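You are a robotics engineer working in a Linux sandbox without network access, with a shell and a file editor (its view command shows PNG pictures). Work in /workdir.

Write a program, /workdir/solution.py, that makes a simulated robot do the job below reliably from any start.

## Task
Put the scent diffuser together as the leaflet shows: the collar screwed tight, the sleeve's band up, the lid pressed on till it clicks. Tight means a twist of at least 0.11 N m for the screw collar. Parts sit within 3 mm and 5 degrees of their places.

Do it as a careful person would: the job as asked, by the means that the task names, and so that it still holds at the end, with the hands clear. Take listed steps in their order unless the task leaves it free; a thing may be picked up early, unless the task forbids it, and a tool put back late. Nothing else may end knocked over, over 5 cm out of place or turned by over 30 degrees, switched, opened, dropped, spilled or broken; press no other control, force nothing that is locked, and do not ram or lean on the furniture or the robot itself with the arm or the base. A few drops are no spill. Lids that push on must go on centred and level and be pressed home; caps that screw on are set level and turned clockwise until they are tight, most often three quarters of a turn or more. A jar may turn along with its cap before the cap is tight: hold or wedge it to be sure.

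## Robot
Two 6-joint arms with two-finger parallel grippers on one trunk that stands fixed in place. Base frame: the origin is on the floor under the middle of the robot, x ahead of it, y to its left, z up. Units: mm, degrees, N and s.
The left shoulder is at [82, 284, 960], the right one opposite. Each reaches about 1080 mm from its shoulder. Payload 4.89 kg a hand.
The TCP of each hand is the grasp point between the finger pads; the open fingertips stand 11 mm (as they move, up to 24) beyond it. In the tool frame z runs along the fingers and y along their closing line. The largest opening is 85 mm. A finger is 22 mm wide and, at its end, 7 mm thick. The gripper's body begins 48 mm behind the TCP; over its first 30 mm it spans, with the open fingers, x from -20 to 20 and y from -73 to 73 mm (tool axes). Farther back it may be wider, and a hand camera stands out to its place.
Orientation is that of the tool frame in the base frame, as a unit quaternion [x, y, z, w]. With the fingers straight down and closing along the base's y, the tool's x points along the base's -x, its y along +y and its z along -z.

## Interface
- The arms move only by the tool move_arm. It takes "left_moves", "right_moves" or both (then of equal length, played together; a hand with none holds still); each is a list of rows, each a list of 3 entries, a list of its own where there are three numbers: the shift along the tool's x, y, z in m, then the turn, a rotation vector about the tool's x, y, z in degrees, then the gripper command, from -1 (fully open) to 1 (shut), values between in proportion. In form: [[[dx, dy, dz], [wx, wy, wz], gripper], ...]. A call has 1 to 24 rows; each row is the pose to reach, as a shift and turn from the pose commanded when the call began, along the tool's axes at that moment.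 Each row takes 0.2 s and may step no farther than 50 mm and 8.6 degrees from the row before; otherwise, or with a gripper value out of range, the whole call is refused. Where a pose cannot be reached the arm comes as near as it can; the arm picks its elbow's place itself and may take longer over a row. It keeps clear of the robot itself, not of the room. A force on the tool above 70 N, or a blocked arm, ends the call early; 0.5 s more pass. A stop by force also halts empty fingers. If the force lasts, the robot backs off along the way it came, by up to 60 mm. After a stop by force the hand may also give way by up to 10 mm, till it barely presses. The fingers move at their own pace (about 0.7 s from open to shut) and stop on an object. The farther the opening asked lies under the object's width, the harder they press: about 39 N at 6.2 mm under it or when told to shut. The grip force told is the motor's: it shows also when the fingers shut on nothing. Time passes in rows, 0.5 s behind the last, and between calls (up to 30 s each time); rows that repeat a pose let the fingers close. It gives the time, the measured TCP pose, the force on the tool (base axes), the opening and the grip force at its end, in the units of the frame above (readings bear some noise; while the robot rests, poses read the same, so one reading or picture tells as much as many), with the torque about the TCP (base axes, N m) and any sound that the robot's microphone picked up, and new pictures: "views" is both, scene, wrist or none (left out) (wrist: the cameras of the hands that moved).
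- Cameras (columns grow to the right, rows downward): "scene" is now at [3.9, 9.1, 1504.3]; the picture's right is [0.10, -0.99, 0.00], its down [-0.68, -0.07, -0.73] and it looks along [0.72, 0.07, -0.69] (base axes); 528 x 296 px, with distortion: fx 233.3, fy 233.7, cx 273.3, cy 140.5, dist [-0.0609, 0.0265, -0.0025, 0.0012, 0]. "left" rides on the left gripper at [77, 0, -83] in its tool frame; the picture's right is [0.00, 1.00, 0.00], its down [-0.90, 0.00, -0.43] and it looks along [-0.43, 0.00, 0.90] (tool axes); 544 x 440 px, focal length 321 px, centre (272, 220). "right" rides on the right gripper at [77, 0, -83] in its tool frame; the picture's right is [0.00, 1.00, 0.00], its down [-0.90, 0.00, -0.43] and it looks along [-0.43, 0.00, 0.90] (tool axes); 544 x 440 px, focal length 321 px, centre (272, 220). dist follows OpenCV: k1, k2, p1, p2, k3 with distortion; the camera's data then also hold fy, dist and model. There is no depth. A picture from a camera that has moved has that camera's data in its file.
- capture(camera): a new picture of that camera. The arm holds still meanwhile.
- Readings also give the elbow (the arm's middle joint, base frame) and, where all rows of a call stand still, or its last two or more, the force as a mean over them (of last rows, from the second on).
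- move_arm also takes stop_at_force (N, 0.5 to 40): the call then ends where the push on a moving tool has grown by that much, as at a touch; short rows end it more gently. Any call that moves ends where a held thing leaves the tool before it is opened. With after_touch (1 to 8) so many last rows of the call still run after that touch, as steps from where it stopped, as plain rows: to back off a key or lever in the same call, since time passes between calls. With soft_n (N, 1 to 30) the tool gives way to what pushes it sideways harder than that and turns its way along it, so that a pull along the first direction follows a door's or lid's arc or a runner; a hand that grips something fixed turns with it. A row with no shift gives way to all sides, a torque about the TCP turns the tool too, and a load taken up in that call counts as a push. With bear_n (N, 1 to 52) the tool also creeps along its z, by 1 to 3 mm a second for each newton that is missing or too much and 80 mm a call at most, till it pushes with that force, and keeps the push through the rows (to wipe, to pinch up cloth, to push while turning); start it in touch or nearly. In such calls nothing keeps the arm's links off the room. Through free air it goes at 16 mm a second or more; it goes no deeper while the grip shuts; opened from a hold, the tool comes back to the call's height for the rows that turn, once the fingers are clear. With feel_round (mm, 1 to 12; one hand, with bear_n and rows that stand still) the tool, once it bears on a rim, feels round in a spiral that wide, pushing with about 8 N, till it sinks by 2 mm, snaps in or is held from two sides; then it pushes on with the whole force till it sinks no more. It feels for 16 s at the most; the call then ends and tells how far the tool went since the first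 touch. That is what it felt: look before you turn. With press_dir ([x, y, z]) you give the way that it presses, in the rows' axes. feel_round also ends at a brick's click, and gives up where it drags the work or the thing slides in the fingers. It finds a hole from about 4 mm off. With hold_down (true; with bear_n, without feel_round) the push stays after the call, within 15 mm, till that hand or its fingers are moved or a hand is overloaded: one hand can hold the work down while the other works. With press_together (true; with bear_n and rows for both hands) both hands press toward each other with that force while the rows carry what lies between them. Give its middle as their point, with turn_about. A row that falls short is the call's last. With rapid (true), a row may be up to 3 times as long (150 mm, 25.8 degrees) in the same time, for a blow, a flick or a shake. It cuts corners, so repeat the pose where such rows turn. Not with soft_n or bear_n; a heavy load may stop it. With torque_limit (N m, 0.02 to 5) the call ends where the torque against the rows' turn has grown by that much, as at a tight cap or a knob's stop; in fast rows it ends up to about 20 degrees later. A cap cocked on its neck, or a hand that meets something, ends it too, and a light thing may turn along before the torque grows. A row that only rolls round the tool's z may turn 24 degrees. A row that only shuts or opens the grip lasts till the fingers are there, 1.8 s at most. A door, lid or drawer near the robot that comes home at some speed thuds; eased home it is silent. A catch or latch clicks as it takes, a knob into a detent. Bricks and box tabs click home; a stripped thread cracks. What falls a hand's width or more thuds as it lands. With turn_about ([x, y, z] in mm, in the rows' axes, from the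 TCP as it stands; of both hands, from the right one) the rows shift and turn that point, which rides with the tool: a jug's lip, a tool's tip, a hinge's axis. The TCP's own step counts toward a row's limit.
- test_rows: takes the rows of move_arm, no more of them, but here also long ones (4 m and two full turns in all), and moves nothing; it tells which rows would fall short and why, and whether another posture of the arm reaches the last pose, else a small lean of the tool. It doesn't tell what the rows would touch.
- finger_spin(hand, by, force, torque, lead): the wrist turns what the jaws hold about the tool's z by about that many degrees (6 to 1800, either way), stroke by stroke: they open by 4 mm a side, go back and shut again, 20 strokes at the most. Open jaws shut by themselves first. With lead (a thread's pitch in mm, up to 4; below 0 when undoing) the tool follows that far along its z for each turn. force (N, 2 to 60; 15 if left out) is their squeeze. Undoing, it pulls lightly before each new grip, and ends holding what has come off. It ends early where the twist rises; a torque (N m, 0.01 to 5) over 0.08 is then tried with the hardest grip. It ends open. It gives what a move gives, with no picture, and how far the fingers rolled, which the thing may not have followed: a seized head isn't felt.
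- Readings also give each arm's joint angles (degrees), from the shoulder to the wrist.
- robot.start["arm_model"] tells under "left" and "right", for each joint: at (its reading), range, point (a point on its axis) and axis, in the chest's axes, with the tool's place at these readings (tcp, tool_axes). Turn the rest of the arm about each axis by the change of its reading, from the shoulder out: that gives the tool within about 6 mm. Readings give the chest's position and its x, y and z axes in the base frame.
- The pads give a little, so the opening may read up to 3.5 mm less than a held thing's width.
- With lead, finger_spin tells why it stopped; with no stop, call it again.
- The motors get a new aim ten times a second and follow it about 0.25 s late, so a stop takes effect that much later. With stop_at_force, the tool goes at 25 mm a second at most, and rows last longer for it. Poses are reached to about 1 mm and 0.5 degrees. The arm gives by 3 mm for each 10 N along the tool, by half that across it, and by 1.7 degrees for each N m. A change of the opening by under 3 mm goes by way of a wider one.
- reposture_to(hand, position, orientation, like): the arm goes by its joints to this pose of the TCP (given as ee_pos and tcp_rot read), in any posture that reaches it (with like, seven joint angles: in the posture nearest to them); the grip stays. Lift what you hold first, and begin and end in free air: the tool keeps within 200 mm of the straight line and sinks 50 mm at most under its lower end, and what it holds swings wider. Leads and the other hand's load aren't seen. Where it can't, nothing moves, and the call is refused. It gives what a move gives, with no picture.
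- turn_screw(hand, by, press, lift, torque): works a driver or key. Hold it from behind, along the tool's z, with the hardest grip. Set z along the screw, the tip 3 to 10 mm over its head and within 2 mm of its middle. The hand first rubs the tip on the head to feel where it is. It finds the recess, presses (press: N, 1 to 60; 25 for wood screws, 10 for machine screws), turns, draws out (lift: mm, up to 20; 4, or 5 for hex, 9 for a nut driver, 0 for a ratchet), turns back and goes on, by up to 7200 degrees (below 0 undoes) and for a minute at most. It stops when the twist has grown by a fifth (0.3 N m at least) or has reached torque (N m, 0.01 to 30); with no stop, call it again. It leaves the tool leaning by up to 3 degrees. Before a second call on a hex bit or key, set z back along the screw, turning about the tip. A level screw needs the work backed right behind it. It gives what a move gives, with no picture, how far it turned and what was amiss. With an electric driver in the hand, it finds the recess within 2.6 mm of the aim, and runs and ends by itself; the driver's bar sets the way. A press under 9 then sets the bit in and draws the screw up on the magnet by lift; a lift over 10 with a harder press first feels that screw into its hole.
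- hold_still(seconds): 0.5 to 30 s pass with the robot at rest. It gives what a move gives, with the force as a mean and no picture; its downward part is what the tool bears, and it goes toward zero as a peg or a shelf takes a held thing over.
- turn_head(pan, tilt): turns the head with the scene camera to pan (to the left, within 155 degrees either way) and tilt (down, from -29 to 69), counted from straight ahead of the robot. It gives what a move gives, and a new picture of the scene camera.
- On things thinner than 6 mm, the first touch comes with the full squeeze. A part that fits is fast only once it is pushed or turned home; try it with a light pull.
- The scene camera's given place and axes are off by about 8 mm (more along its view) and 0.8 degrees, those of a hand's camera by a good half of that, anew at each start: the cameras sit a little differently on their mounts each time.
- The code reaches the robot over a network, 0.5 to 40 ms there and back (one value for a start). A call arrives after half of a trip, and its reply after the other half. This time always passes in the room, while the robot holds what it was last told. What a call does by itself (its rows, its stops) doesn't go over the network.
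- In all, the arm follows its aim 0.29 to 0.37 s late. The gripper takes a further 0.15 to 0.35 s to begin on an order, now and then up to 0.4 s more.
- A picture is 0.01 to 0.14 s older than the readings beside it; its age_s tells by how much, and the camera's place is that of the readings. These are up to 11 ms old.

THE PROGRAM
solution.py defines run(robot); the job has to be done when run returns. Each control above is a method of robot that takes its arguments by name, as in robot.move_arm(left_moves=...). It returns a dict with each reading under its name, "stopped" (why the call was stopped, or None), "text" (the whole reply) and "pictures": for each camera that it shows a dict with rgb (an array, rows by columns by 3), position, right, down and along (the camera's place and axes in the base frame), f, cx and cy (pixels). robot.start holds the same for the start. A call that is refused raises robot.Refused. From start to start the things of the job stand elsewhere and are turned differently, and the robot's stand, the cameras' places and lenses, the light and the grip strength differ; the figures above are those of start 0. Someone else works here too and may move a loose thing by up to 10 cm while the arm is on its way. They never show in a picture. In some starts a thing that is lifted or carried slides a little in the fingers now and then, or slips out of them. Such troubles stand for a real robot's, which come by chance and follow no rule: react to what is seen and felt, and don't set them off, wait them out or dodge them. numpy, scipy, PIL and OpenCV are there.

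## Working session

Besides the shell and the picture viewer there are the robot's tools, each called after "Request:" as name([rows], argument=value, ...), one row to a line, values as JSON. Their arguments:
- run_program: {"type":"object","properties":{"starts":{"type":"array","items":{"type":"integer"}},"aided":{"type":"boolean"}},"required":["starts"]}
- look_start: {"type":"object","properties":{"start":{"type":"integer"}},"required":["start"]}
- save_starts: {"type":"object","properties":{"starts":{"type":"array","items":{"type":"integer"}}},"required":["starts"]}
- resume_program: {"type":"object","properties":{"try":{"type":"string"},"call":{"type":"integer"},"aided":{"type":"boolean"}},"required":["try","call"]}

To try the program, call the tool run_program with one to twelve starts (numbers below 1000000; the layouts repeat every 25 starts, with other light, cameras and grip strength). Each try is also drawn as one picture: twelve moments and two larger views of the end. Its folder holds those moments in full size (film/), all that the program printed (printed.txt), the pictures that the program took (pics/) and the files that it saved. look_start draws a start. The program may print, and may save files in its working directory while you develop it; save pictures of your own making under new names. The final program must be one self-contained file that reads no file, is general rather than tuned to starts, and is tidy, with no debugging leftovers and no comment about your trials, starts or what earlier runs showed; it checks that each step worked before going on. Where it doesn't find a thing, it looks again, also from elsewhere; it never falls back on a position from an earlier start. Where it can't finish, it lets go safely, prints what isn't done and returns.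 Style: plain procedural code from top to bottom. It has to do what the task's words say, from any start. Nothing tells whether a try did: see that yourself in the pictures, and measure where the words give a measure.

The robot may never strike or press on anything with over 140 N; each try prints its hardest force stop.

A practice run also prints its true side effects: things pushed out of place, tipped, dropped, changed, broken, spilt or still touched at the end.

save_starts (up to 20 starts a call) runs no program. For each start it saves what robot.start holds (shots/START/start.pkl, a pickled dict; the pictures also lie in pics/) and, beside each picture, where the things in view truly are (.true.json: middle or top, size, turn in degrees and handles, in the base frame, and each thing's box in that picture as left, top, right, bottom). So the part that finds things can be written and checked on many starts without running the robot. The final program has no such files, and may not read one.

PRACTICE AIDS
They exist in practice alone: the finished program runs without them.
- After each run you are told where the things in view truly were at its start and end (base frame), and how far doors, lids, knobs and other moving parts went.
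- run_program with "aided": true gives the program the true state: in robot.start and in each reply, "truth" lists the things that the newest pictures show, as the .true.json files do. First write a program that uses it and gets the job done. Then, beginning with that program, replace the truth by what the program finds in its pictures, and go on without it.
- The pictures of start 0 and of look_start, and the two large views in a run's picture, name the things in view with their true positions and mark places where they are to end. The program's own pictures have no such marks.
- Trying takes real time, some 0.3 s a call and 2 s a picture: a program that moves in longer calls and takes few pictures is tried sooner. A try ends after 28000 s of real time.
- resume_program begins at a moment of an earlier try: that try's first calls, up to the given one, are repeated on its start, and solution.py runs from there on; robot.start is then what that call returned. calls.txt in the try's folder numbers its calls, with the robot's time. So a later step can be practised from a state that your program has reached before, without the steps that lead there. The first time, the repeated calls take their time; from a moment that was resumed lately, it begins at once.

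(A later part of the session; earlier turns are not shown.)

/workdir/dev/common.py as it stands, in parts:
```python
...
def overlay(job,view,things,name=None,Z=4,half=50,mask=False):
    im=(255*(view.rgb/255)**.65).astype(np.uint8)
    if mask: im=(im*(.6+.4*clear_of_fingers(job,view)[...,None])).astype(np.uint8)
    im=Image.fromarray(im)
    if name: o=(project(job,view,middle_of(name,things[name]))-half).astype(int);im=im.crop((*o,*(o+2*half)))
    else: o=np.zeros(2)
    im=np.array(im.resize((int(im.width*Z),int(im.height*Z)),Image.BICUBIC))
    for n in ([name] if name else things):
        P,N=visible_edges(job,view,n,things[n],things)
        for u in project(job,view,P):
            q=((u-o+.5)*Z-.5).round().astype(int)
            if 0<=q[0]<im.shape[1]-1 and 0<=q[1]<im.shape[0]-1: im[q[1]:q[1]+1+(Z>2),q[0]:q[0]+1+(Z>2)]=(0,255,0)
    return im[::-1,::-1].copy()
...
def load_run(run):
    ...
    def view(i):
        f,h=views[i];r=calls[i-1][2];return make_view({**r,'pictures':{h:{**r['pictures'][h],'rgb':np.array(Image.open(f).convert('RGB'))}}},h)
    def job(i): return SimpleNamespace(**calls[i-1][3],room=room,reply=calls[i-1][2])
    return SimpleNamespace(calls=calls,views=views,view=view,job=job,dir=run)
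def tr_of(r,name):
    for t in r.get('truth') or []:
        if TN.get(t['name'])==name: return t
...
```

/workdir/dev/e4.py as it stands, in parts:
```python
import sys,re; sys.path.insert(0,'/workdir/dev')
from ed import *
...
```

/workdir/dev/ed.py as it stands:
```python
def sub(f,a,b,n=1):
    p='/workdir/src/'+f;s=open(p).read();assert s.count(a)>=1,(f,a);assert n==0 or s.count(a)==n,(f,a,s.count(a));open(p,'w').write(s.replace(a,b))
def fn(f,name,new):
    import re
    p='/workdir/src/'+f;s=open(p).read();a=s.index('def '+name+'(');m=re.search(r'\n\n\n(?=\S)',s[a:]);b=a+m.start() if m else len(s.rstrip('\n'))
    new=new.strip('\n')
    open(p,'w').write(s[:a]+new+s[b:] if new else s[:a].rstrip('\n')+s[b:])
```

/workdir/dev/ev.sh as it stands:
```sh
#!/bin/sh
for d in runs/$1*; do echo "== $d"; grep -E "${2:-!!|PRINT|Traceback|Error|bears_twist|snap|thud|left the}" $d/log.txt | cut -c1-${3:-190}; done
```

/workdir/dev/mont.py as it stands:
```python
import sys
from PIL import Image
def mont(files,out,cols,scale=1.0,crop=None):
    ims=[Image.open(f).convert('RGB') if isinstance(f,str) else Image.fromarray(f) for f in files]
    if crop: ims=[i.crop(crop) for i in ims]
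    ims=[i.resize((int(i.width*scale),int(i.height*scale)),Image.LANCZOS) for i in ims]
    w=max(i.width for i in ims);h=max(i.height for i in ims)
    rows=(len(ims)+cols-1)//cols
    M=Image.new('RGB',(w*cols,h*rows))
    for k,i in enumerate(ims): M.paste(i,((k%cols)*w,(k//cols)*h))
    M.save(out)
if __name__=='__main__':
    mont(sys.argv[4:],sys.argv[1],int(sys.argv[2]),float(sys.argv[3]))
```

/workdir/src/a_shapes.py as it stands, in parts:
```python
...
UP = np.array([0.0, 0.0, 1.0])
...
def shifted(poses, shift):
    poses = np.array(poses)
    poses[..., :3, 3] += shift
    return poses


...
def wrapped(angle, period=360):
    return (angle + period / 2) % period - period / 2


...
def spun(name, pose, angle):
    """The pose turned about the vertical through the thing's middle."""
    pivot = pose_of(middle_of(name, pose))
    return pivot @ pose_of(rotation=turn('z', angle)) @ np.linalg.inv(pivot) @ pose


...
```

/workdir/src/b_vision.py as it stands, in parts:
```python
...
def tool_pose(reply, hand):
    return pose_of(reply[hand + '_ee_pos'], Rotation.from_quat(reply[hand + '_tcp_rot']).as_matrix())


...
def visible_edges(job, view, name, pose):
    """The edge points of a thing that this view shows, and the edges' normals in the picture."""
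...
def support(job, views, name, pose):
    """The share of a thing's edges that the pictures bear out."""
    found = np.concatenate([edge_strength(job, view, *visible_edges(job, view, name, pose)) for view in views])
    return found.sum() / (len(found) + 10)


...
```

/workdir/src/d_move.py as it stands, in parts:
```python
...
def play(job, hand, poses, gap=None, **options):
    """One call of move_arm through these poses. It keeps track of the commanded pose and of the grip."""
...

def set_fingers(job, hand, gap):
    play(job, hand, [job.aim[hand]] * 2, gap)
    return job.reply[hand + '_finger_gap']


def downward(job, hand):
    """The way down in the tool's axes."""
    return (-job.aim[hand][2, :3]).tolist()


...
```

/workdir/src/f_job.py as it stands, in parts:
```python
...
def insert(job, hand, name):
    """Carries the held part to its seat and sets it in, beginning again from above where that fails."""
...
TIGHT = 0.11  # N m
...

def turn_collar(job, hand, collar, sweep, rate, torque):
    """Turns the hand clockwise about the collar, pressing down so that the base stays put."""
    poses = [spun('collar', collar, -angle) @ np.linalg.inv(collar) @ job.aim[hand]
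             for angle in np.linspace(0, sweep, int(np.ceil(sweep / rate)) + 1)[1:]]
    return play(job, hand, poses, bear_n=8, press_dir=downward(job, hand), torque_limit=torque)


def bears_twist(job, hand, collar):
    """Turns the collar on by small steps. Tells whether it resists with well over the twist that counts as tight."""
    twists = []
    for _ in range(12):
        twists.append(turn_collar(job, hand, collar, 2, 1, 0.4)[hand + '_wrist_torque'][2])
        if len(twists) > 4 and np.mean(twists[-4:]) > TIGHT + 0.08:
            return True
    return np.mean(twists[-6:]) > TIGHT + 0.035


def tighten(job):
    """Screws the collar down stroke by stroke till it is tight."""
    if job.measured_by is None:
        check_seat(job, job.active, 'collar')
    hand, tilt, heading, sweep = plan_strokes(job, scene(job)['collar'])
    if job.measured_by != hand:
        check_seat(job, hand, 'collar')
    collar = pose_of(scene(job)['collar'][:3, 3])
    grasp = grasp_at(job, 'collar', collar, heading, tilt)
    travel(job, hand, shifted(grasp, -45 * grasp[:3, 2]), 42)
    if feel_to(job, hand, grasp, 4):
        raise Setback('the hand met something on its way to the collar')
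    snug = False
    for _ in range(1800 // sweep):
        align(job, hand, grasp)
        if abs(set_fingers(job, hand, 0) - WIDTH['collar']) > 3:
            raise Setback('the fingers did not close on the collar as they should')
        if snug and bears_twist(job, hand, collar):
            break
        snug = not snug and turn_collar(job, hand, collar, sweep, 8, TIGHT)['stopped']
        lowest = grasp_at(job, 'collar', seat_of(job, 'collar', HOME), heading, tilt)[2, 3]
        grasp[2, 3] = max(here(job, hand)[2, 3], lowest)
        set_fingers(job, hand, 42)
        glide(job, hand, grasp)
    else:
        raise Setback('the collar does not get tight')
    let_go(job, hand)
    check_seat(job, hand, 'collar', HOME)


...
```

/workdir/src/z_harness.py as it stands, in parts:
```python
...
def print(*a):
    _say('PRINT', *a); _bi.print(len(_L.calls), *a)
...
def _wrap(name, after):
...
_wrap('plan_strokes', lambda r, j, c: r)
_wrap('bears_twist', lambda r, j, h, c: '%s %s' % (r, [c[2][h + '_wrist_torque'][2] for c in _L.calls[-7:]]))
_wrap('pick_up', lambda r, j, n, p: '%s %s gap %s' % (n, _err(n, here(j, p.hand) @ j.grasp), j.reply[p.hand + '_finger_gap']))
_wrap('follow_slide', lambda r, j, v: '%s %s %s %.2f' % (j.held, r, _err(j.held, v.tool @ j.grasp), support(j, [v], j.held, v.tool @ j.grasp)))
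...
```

```bash
cd /workdir && cat > dev/tmp.py <<'E'
exec(open('dev/common.py').read())
R=load_run('016_start35')
for i in (143,144,145,183,198,199,200):
    n,k,r,st=R.calls[i-1]
    print(i,{a:b for a,b in k.items() if 'moves' not in a},np.round(k['right_moves'][0][0],4),np.round(k['right_moves'][-1][0],4),k['right_moves'][-1][1:])
    print('   ',[l for l in r['text'].split('\n') if not l.startswith(('left','chest','head','right_j','right_el'))])
for run in sorted(glob.glob('runs/01[3-9]_start*')):
    R=load_run(run[5:]);F=[];rel=[]
    for n,k,r,st in R.calls:
        if 'torque_limit' in k:
            h='left' if 'left_moves' in k else 'right';F.append(r[h+'_finger_force']);c,f=tr_of(r,'collar'),tr_of(r,'flask')
            if c and f: rel.append((round(wrapped(c['yaw']-f['yaw'])),r[h+'_wrist_torque'][2],'S' if r['stopped'] else ''))
    if F:
        s=[i for i,x in enumerate(rel) if x[2]]
        print(run,np.median(F),' '.join('%d:%.2f%s'%(wrapped(a-rel[s[0]][0]),b,c) for a,b,c in rel[s[0]-1:s[0]+28]) if s else '')
E
python3 dev/tmp.py
```

```text
143 {'bear_n': 8, 'press_dir': [0.002754535082227097, 0.0009532266496452755, 0.9999957519386947], 'torque_limit': 0.11} [-0. -0.  0.] [ 0. -0. -0.] [[0.4958163148008775, 0.17158079693614958, 179.99923534896502], 1.0]
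    ['clock: 330.1', 'right_ee_pos: [772.9, -123.9, 837.5]', 'right_tcp_rot: [0.641, 0.767, -0.005, 0.003]', 'right_force: [-2.0, -2.5, 7.7]', 'right_wrist_torque: [-0.04, 0.08, 0.01]', 'right_finger_gap: 28.0', 'right_finger_force: 23.3', "right joints allow a turn about the tool's z of: [80.0, -260.0]"]
144 {} [0. 0. 0.] [0. 0. 0.] [[-1.1921064018374684e-17, -2.9284612405606814e-17, -2.3037388186319546e-16], 0.0117647058823529]
    ['clock: 332.0', 'right_ee_pos: [772.8, -124.1, 837.6]', 'right_tcp_rot: [0.641, 0.767, -0.004, 0.002]', 'right_force: [-0.5, -0.3, -0.4]', 'right_mean force: [-0.12, 0.01, 0.29]', 'right_wrist_torque: [-0.01, -0.01, -0.02]', 'right_finger_gap: 42.1', 'right_finger_force: 0.0', "right joints allow a turn about the tool's z of: [80.0, -260.0]"]
145 {} [ 0. -0.  0.] [ 0. -0.  0.] [[-0.7313097000057842, -0.03308158761996608, -89.8839546893625], 0.0117647058823529]
    ['clock: 335.9', 'right_ee_pos: [772.9, -123.0, 834.0]', 'right_tcp_rot: [-0.088, 0.996, 0.003, 0.003]', 'right_force: [0.0, 0.3, 0.5]', 'right_wrist_torque: [0.0, -0.01, -0.01]', 'right_finger_gap: 42.1', 'right_finger_force: 0.1', "right joints allow a turn about the tool's z of: [170.0, -170.0]"]
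183 {'bear_n': 8, 'press_dir': [0.004410647990377846, -0.0017439192225795893, 0.999988752401771], 'torque_limit': 0.11} [ 0.  0. -0.] [-0.  0.  0.] [[0.7939166382680122, -0.313905460064326, 179.99797543231873], 1.0]
    ['clock: 437.1', 'right_ee_pos: [772.4, -122.9, 833.0]', 'right_tcp_rot: [-0.705, 0.709, 0.001, 0.003]', 'right_force: [-0.9, -0.5, 1.0]', 'right_wrist_torque: [-0.01, -0.01, -0.09]', 'right_finger_gap: 28.1', 'right_finger_force: 22.8', "right joints allow a turn about the tool's z of: [250.0, -90.0]", 'stopped in row 3 (right hand): the torque grew by the amount asked; the commanded pose is now the measured one']
198 {'bear_n': 8, 'press_dir': [-0.004640348016096146, -0.0038059257984540194, 0.9999819908873893], 'torque_limit': 0.4} [ 0. -0. -0.] [ 0. -0. -0.] [[-0.009280696032192308, -0.007611851596908032, 1.9999639817747785], 1.0]
    ['clock: 455.0', 'right_ee_pos: [772.8, -122.3, 830.4]', 'right_tcp_rot: [-0.622, 0.783, -0.001, -0.003]', 'right_force: [-1.7, -0.8, 7.0]', 'right_wrist_torque: [-0.02, 0.05, 0.13]', 'right_finger_gap: 28.1', 'right_finger_force: 23.0', "right joints allow a turn about the tool's z of: [230.0, -110.0]"]
199 {} [-0.  0.  0.] [-0.  0.  0.] [[-4.180239294598673e-18, -7.002358652173521e-18, -8.931251249109788e-17], 0.0117647058823529]
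    ['clock: 456.9', 'right_ee_pos: [772.7, -122.3, 830.4]', 'right_tcp_rot: [-0.622, 0.783, -0.002, -0.002]', 'right_force: [0.8, 0.6, 0.2]', 'right_mean force: [-0.16, -0.15, 0.21]', 'right_wrist_torque: [0.0, -0.06, 0.03]', 'right_finger_gap: 42.2', 'right_finger_force: 0.0', "right joints allow a turn about the tool's z of: [230.0, -110.0]"]
200 {} [ 0.  0. -0.] [ 0.  0. -0.] [[0.10970950916021513, -0.31796613374286037, -23.074040134986696], 0.0117647058823529]
    ['clock: 459.0', 'right_ee_pos: [772.1, -123.4, 829.1]', 'right_tcp_rot: [0.764, -0.646, -0.001, 0.0]', 'right_force: [0.1, 0.0, -0.1]', 'right_wrist_torque: [0.0, 0.01, -0.03]', 'right_finger_gap: 42.2', 'right_finger_force: 0.1', "right joints allow a turn about the tool's z of: [260.0, -80.0]"]
runs/014_start0 38.7 54:0.01 0:-0.15S 0:-0.01S -3:-0.12S -3:0.00S -3:-0.10S -3:0.02S -3:-0.15S -3:0.00S -4:-0.09S -4:0.03S -4:-0.12S -4:-0.03S -5:-0.12S -5:0.02S -6:-0.21S -6:-0.02S -5:-0.15S -6:-0.04S -6:-0.16S -5:0.01S -6:-0.10S -5:0.00S -5:-0.13S -5:-0.02S -5:-0.18S -5:-0.01S -6:-0.07S -5:0.00S
runs/014_start2 36.8 102:0.03 0:-0.18S -1:-0.01S 0:-0.18S -1:-0.03S -1:-0.16S -1:-0.03S -2:-0.21S -3:-0.03S -2:-0.18S -2:0.00S -2:-0.16S -2:-0.05S -1:-0.11S -1:-0.03S -1:-0.19S -1:0.01S 0:-0.17S 0:0.00S -1:-0.18S -2:0.00S -1:-0.16S 0:0.00S -1:-0.16S 0:0.02S 0:-0.13S 1:-0.03S 0:-0.14S 0:0.02S
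runs/014_start6 37.75 103:0.03 0:-0.17S 0:-0.03S -3:-0.24S -3:-0.02S -4:-0.12S -5:-0.01S -5:-0.09S -5:0.00S -6:-0.20S -6:-0.03S -6:-0.03S -7:-0.01S -6:-0.14S -7:-0.02S -7:-0.15S -6:-0.01S -7:-0.11S -7:-0.03S -7:-0.19S -7:-0.02S -7:-0.17S -7:0.00S -7:-0.16S -6:0.00S -6:-0.25S -7:-0.04S -7:-0.17S -6:0.01S
runs/015_start26 24.8 14:0.03 0:-0.14S -1:0.07 0:0.04 -1:0.09 -1:0.14 -2:0.16 -2:0.08 -2:0.14 -4:-0.20S -4:0.10 -4:0.15 -5:0.21 -4:0.17 -5:0.26 -5:0.22 -5:0.18
runs/015_start27 32.0 12:0.02 0:-0.11S 1:0.01 0:0.12 -1:0.14 -2:0.15 -4:0.22 -5:0.25 -6:0.26
runs/015_start28 28.75 12:0.01 0:-0.13S 0:0.07 0:0.02 0:0.08 -2:0.16 -4:0.18 -5:0.20 -6:0.28
runs/015_start30 40.75 11:0.07 0:-0.15S 0:0.10 0:0.07 0:0.09 -1:0.13 -1:0.16 -1:0.20 -1:0.20
runs/015_start33 22.7 9:0.03 0:-0.10S 1:0.02 -1:0.14 -2:0.11 -2:0.10 -3:0.09 -3:0.09 -4:0.20 -3:-0.15S -4:0.05 -4:0.11 -3:0.16 -4:0.11 -5:0.21 -5:0.16 -6:0.16
runs/015_start34 27.7 12:0.04 0:-0.16S 0:-0.04 0:0.10 -1:0.11 -1:0.16 -2:0.22 -3:0.25 -4:0.24
runs/016_start32 27.9 14:0.03 0:-0.15S 0:0.07 0:0.02 0:0.11 -1:0.15 -1:0.16 -1:0.17 -2:0.21 -2:0.17 -3:0.15 -3:0.24
runs/016_start35 22.8 11:0.05 0:-0.09S 1:0.04 1:0.07 1:0.05 0:0.08 0:0.09 0:0.14 -1:0.13 -1:0.09 -2:0.12 -3:0.21 -3:0.12 -3:0.13 -4:-0.18S -3:0.04 -4:0.06 -3:0.06 -3:0.08 -3:0.09 -4:0.09 -4:0.10 -4:0.13 -4:0.14 -4:0.18 -5:0.18 -5:0.11 -5:-0.13S -5:0.01
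runs/016_start36 22.8 8:0.04 0:-0.10S -1:0.03 -1:0.03 -1:0.07 -1:0.08 -2:0.13 -2:0.12 -3:0.14 -3:0.08 -3:0.07 -3:0.07 -3:0.09 -3:0.09 -2:-0.11S -1:-0.01 -2:-0.06 -2:0.03 -2:0.11 -3:0.13 -3:0.11 -3:0.09 -4:0.14 -4:0.09 -4:0.01 -4:0.08 -4:0.13 -3:-0.11S -4:0.04
```

```bash
cd /workdir && cat > solution.py <<'E'
import numpy as np
from scipy.spatial.transform import Rotation
def run(robot):
    h='right'
    def show(tag,r):
        T={t['name']:t for t in r.get('truth') or []}
        R=Rotation.from_quat(r[h+'_tcp_rot']).as_matrix()
        y=[T[n]['yaw'] if n in T else None for n in ('screw collar','square flask','diffuser base')]
        print(tag,'head %.1f'%np.degrees(np.arctan2(-R[1,0],-R[0,0])),'z',r[h+'_ee_pos'][2],'Fz',r[h+'_force'][2],'T',r[h+'_wrist_torque'][2],'grip',r[h+'_finger_force'],y,y[0]-y[1],(r['stopped'] or '')[:60],r.get('heard',''))
        return r
    def head(r):
        R=Rotation.from_quat(r[h+'_tcp_rot']).as_matrix();return np.degrees(np.arctan2(-R[1,0],-R[0,0]))
    def regrip(r):
        robot.move_arm(right_moves=[[[0,0,0],[0,0,0],0.0]]*2)
        a=head(r)-100; n=int(abs(a)/8)+2
        r=robot.move_arm(right_moves=[[[0,0,-0.004*(r[h+'_force'][2]>3)],[0,0,a*(k+1)/n],0.0] for k in range(n)])
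        r=robot.move_arm(right_moves=[[[0,0,(r[h+'_ee_pos'][2]-833.5)/1000],[0,0,0],0.0]]*2)
        return robot.move_arm(right_moves=[[[0,0,0],[0,0,0],1.0]]*2)
    r=robot.start
    for rate,rows,lim in [(1,24,0.14),(1,24,0.17),(2,20,0.17),(2,20,0.2),(4,12,0.2),(4,12,0.25),(2,20,1),(4,12,1),(8,8,1)]:
        r=show('rate %s lim %s'%(rate,lim),robot.move_arm(right_moves=[[[0,0,0],[0,0,rate*(k+1)],1.0] for k in range(rows)],bear_n=8,torque_limit=lim))
        if not r['stopped']:
            print('   then',[robot.hold_still(seconds=0.5)[h+'_wrist_torque'][2] for _ in range(5)])
        r=regrip(r)
    r=robot.finger_spin(hand=h,by=90,torque=0.2,lead=2);show('spin',r);print(r['text'].split('\n')[-3:])
E
```

```text
(no output)
```

Request:
resume_program(try="016_start35", call=186, aided=true)

```text
start 35: the program ran to its end; ended at 567 s after 66 calls; force stops 0; side effects: none; picture: runs/017_start35/film.png
truly, at the start (base frame, mm): diffuser base middle [772.0, -124.0, 759.0], turned -134.0 degrees; square flask middle [564.0, -76.0, 773.0], turned 80.0 degrees; mist nozzle middle [817.0, 1.0, 782.0], turned 138.0 degrees; diffuser sleeve middle [662.0, -167.0, 787.0], turned -64.0 degrees; screw collar middle [706.0, 66.0, 747.0], turned 66.0 degrees; diffuser lid middle [701.0, -37.0, 754.0], turned 141.0 degrees; face cloth middle [584.0, -530.0, 853.0], its own corners [[586.0, -352.0, 853.0], [411.0, -520.0, 854.0], [580.0, -699.0, 853.0], [755.0, -530.0, 854.0]], 100% lying open; small spray bottle trigger middle [790.0, -647.0, 1030.0], turned to -0.0 degrees (shut 0.0, open 20.0); drying block middle [817.0, 1.0, 765.0], turned -132.0 degrees; small spray bottle middle [768.0, -669.0, 962.0], turned -135.0 degrees; folded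 teal t-shirt middle [939.0, 125.0, 771.0], turned -134.0 degrees; folded teal t-shirt middle [940.0, 128.0, 750.0], turned -136.0 degrees; leaflet middle [1019.0, -289.0, 873.0], turned -131.0 degrees
truly, at the end (base frame, mm): diffuser base middle [770.0, -122.0, 759.0], turned 177.0 degrees; square flask middle [770.0, -122.0, 783.0], turned -5.0 degrees; mist nozzle middle [770.0, -122.0, 808.0], turned 85.0 degrees; diffuser sleeve middle [662.0, -167.0, 787.0], turned -64.0 degrees; screw collar middle [770.0, -122.0, 814.0], turned -92.0 degrees; diffuser lid middle [701.0, -37.0, 754.0], turned 141.0 degrees; drying block middle [817.0, 1.0, 765.0], turned -132.0 degrees; leaflet middle [1019.0, -289.0, 873.0], turned -131.0 degrees; folded teal t-shirt middle [939.0, 125.0, 771.0], turned -134.0 degrees; folded teal t-shirt middle [940.0, 128.0, 750.0], turned -136.0 degrees
truly, parts that move: small spray bottle trigger turns from 0 (shut) to 20 (open) degrees: -0 at the start, -0 to -0 on the way, -0 at the end
rate 1 lim 0.14 head 89.8 z 831.8 Fz 1.0 T -0.04 grip 23.3 [-35.0, 44.0, -134.0] -79.0 stopped in row 12 (right hand): the torque grew by the amoun 
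rate 1 lim 0.17 head 85.4 z 831.9 Fz 1.1 T -0.01 grip 22.9 [-37.0, 43.0, -135.0] -80.0 stopped in row 16 (right hand): the torque grew by the amoun 
rate 2 lim 0.17 head 82.1 z 830.9 Fz 1.2 T 0.02 grip 23.3 [-38.0, 44.0, -135.0] -82.0 stopped in row 11 (right hand): the torque grew by the amoun 
rate 2 lim 0.2 head 80.7 z 829.6 Fz 0.0 T -0.04 grip 22.5 [-39.0, 44.0, -135.0] -83.0 stopped in row 12 (right hand): the torque grew by the amoun 
rate 4 lim 0.2 head 68.2 z 829.4 Fz 0.8 T -0.02 grip 23.2 [-39.0, 44.0, -135.0] -83.0 stopped in row 9 (right hand): the torque grew by the amount 
rate 4 lim 0.25 head 52.5 z 827.4 Fz 5.2 T 0.21 grip 23.0 [-41.0, 43.0, -135.0] -84.0  
   then [0.11, 0.13, 0.08, 0.08, 0.09]
rate 2 lim 1 head 59.9 z 828.6 Fz 7.6 T 0.11 grip 23.0 [-43.0, 43.0, -135.0] -86.0  
   then [0.06, 0.09, 0.09, 0.07, 0.03]
rate 4 lim 1 head 52.3 z 828.0 Fz 6.0 T 0.16 grip 22.9 [-43.0, 42.0, -135.0] -85.0  
   then [0.1, 0.15, 0.09, 0.07, 0.06]
rate 8 lim 1 head 35.9 z 827.9 Fz 3.9 T 0.2 grip 22.7 [-44.0, 42.0, -135.0] -86.0  
   then [0.13, 0.14, 0.15, 0.11, 0.11]
spin head 9.9 z 833.3 Fz -0.1 T -0.02 grip 0.0 [-92.0, -5.0, 177.0] -87.0  
['head pan, tilt: [-0.2, 47.6]', 'fingers rolled: 90.0', 'strokes: 2']
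```

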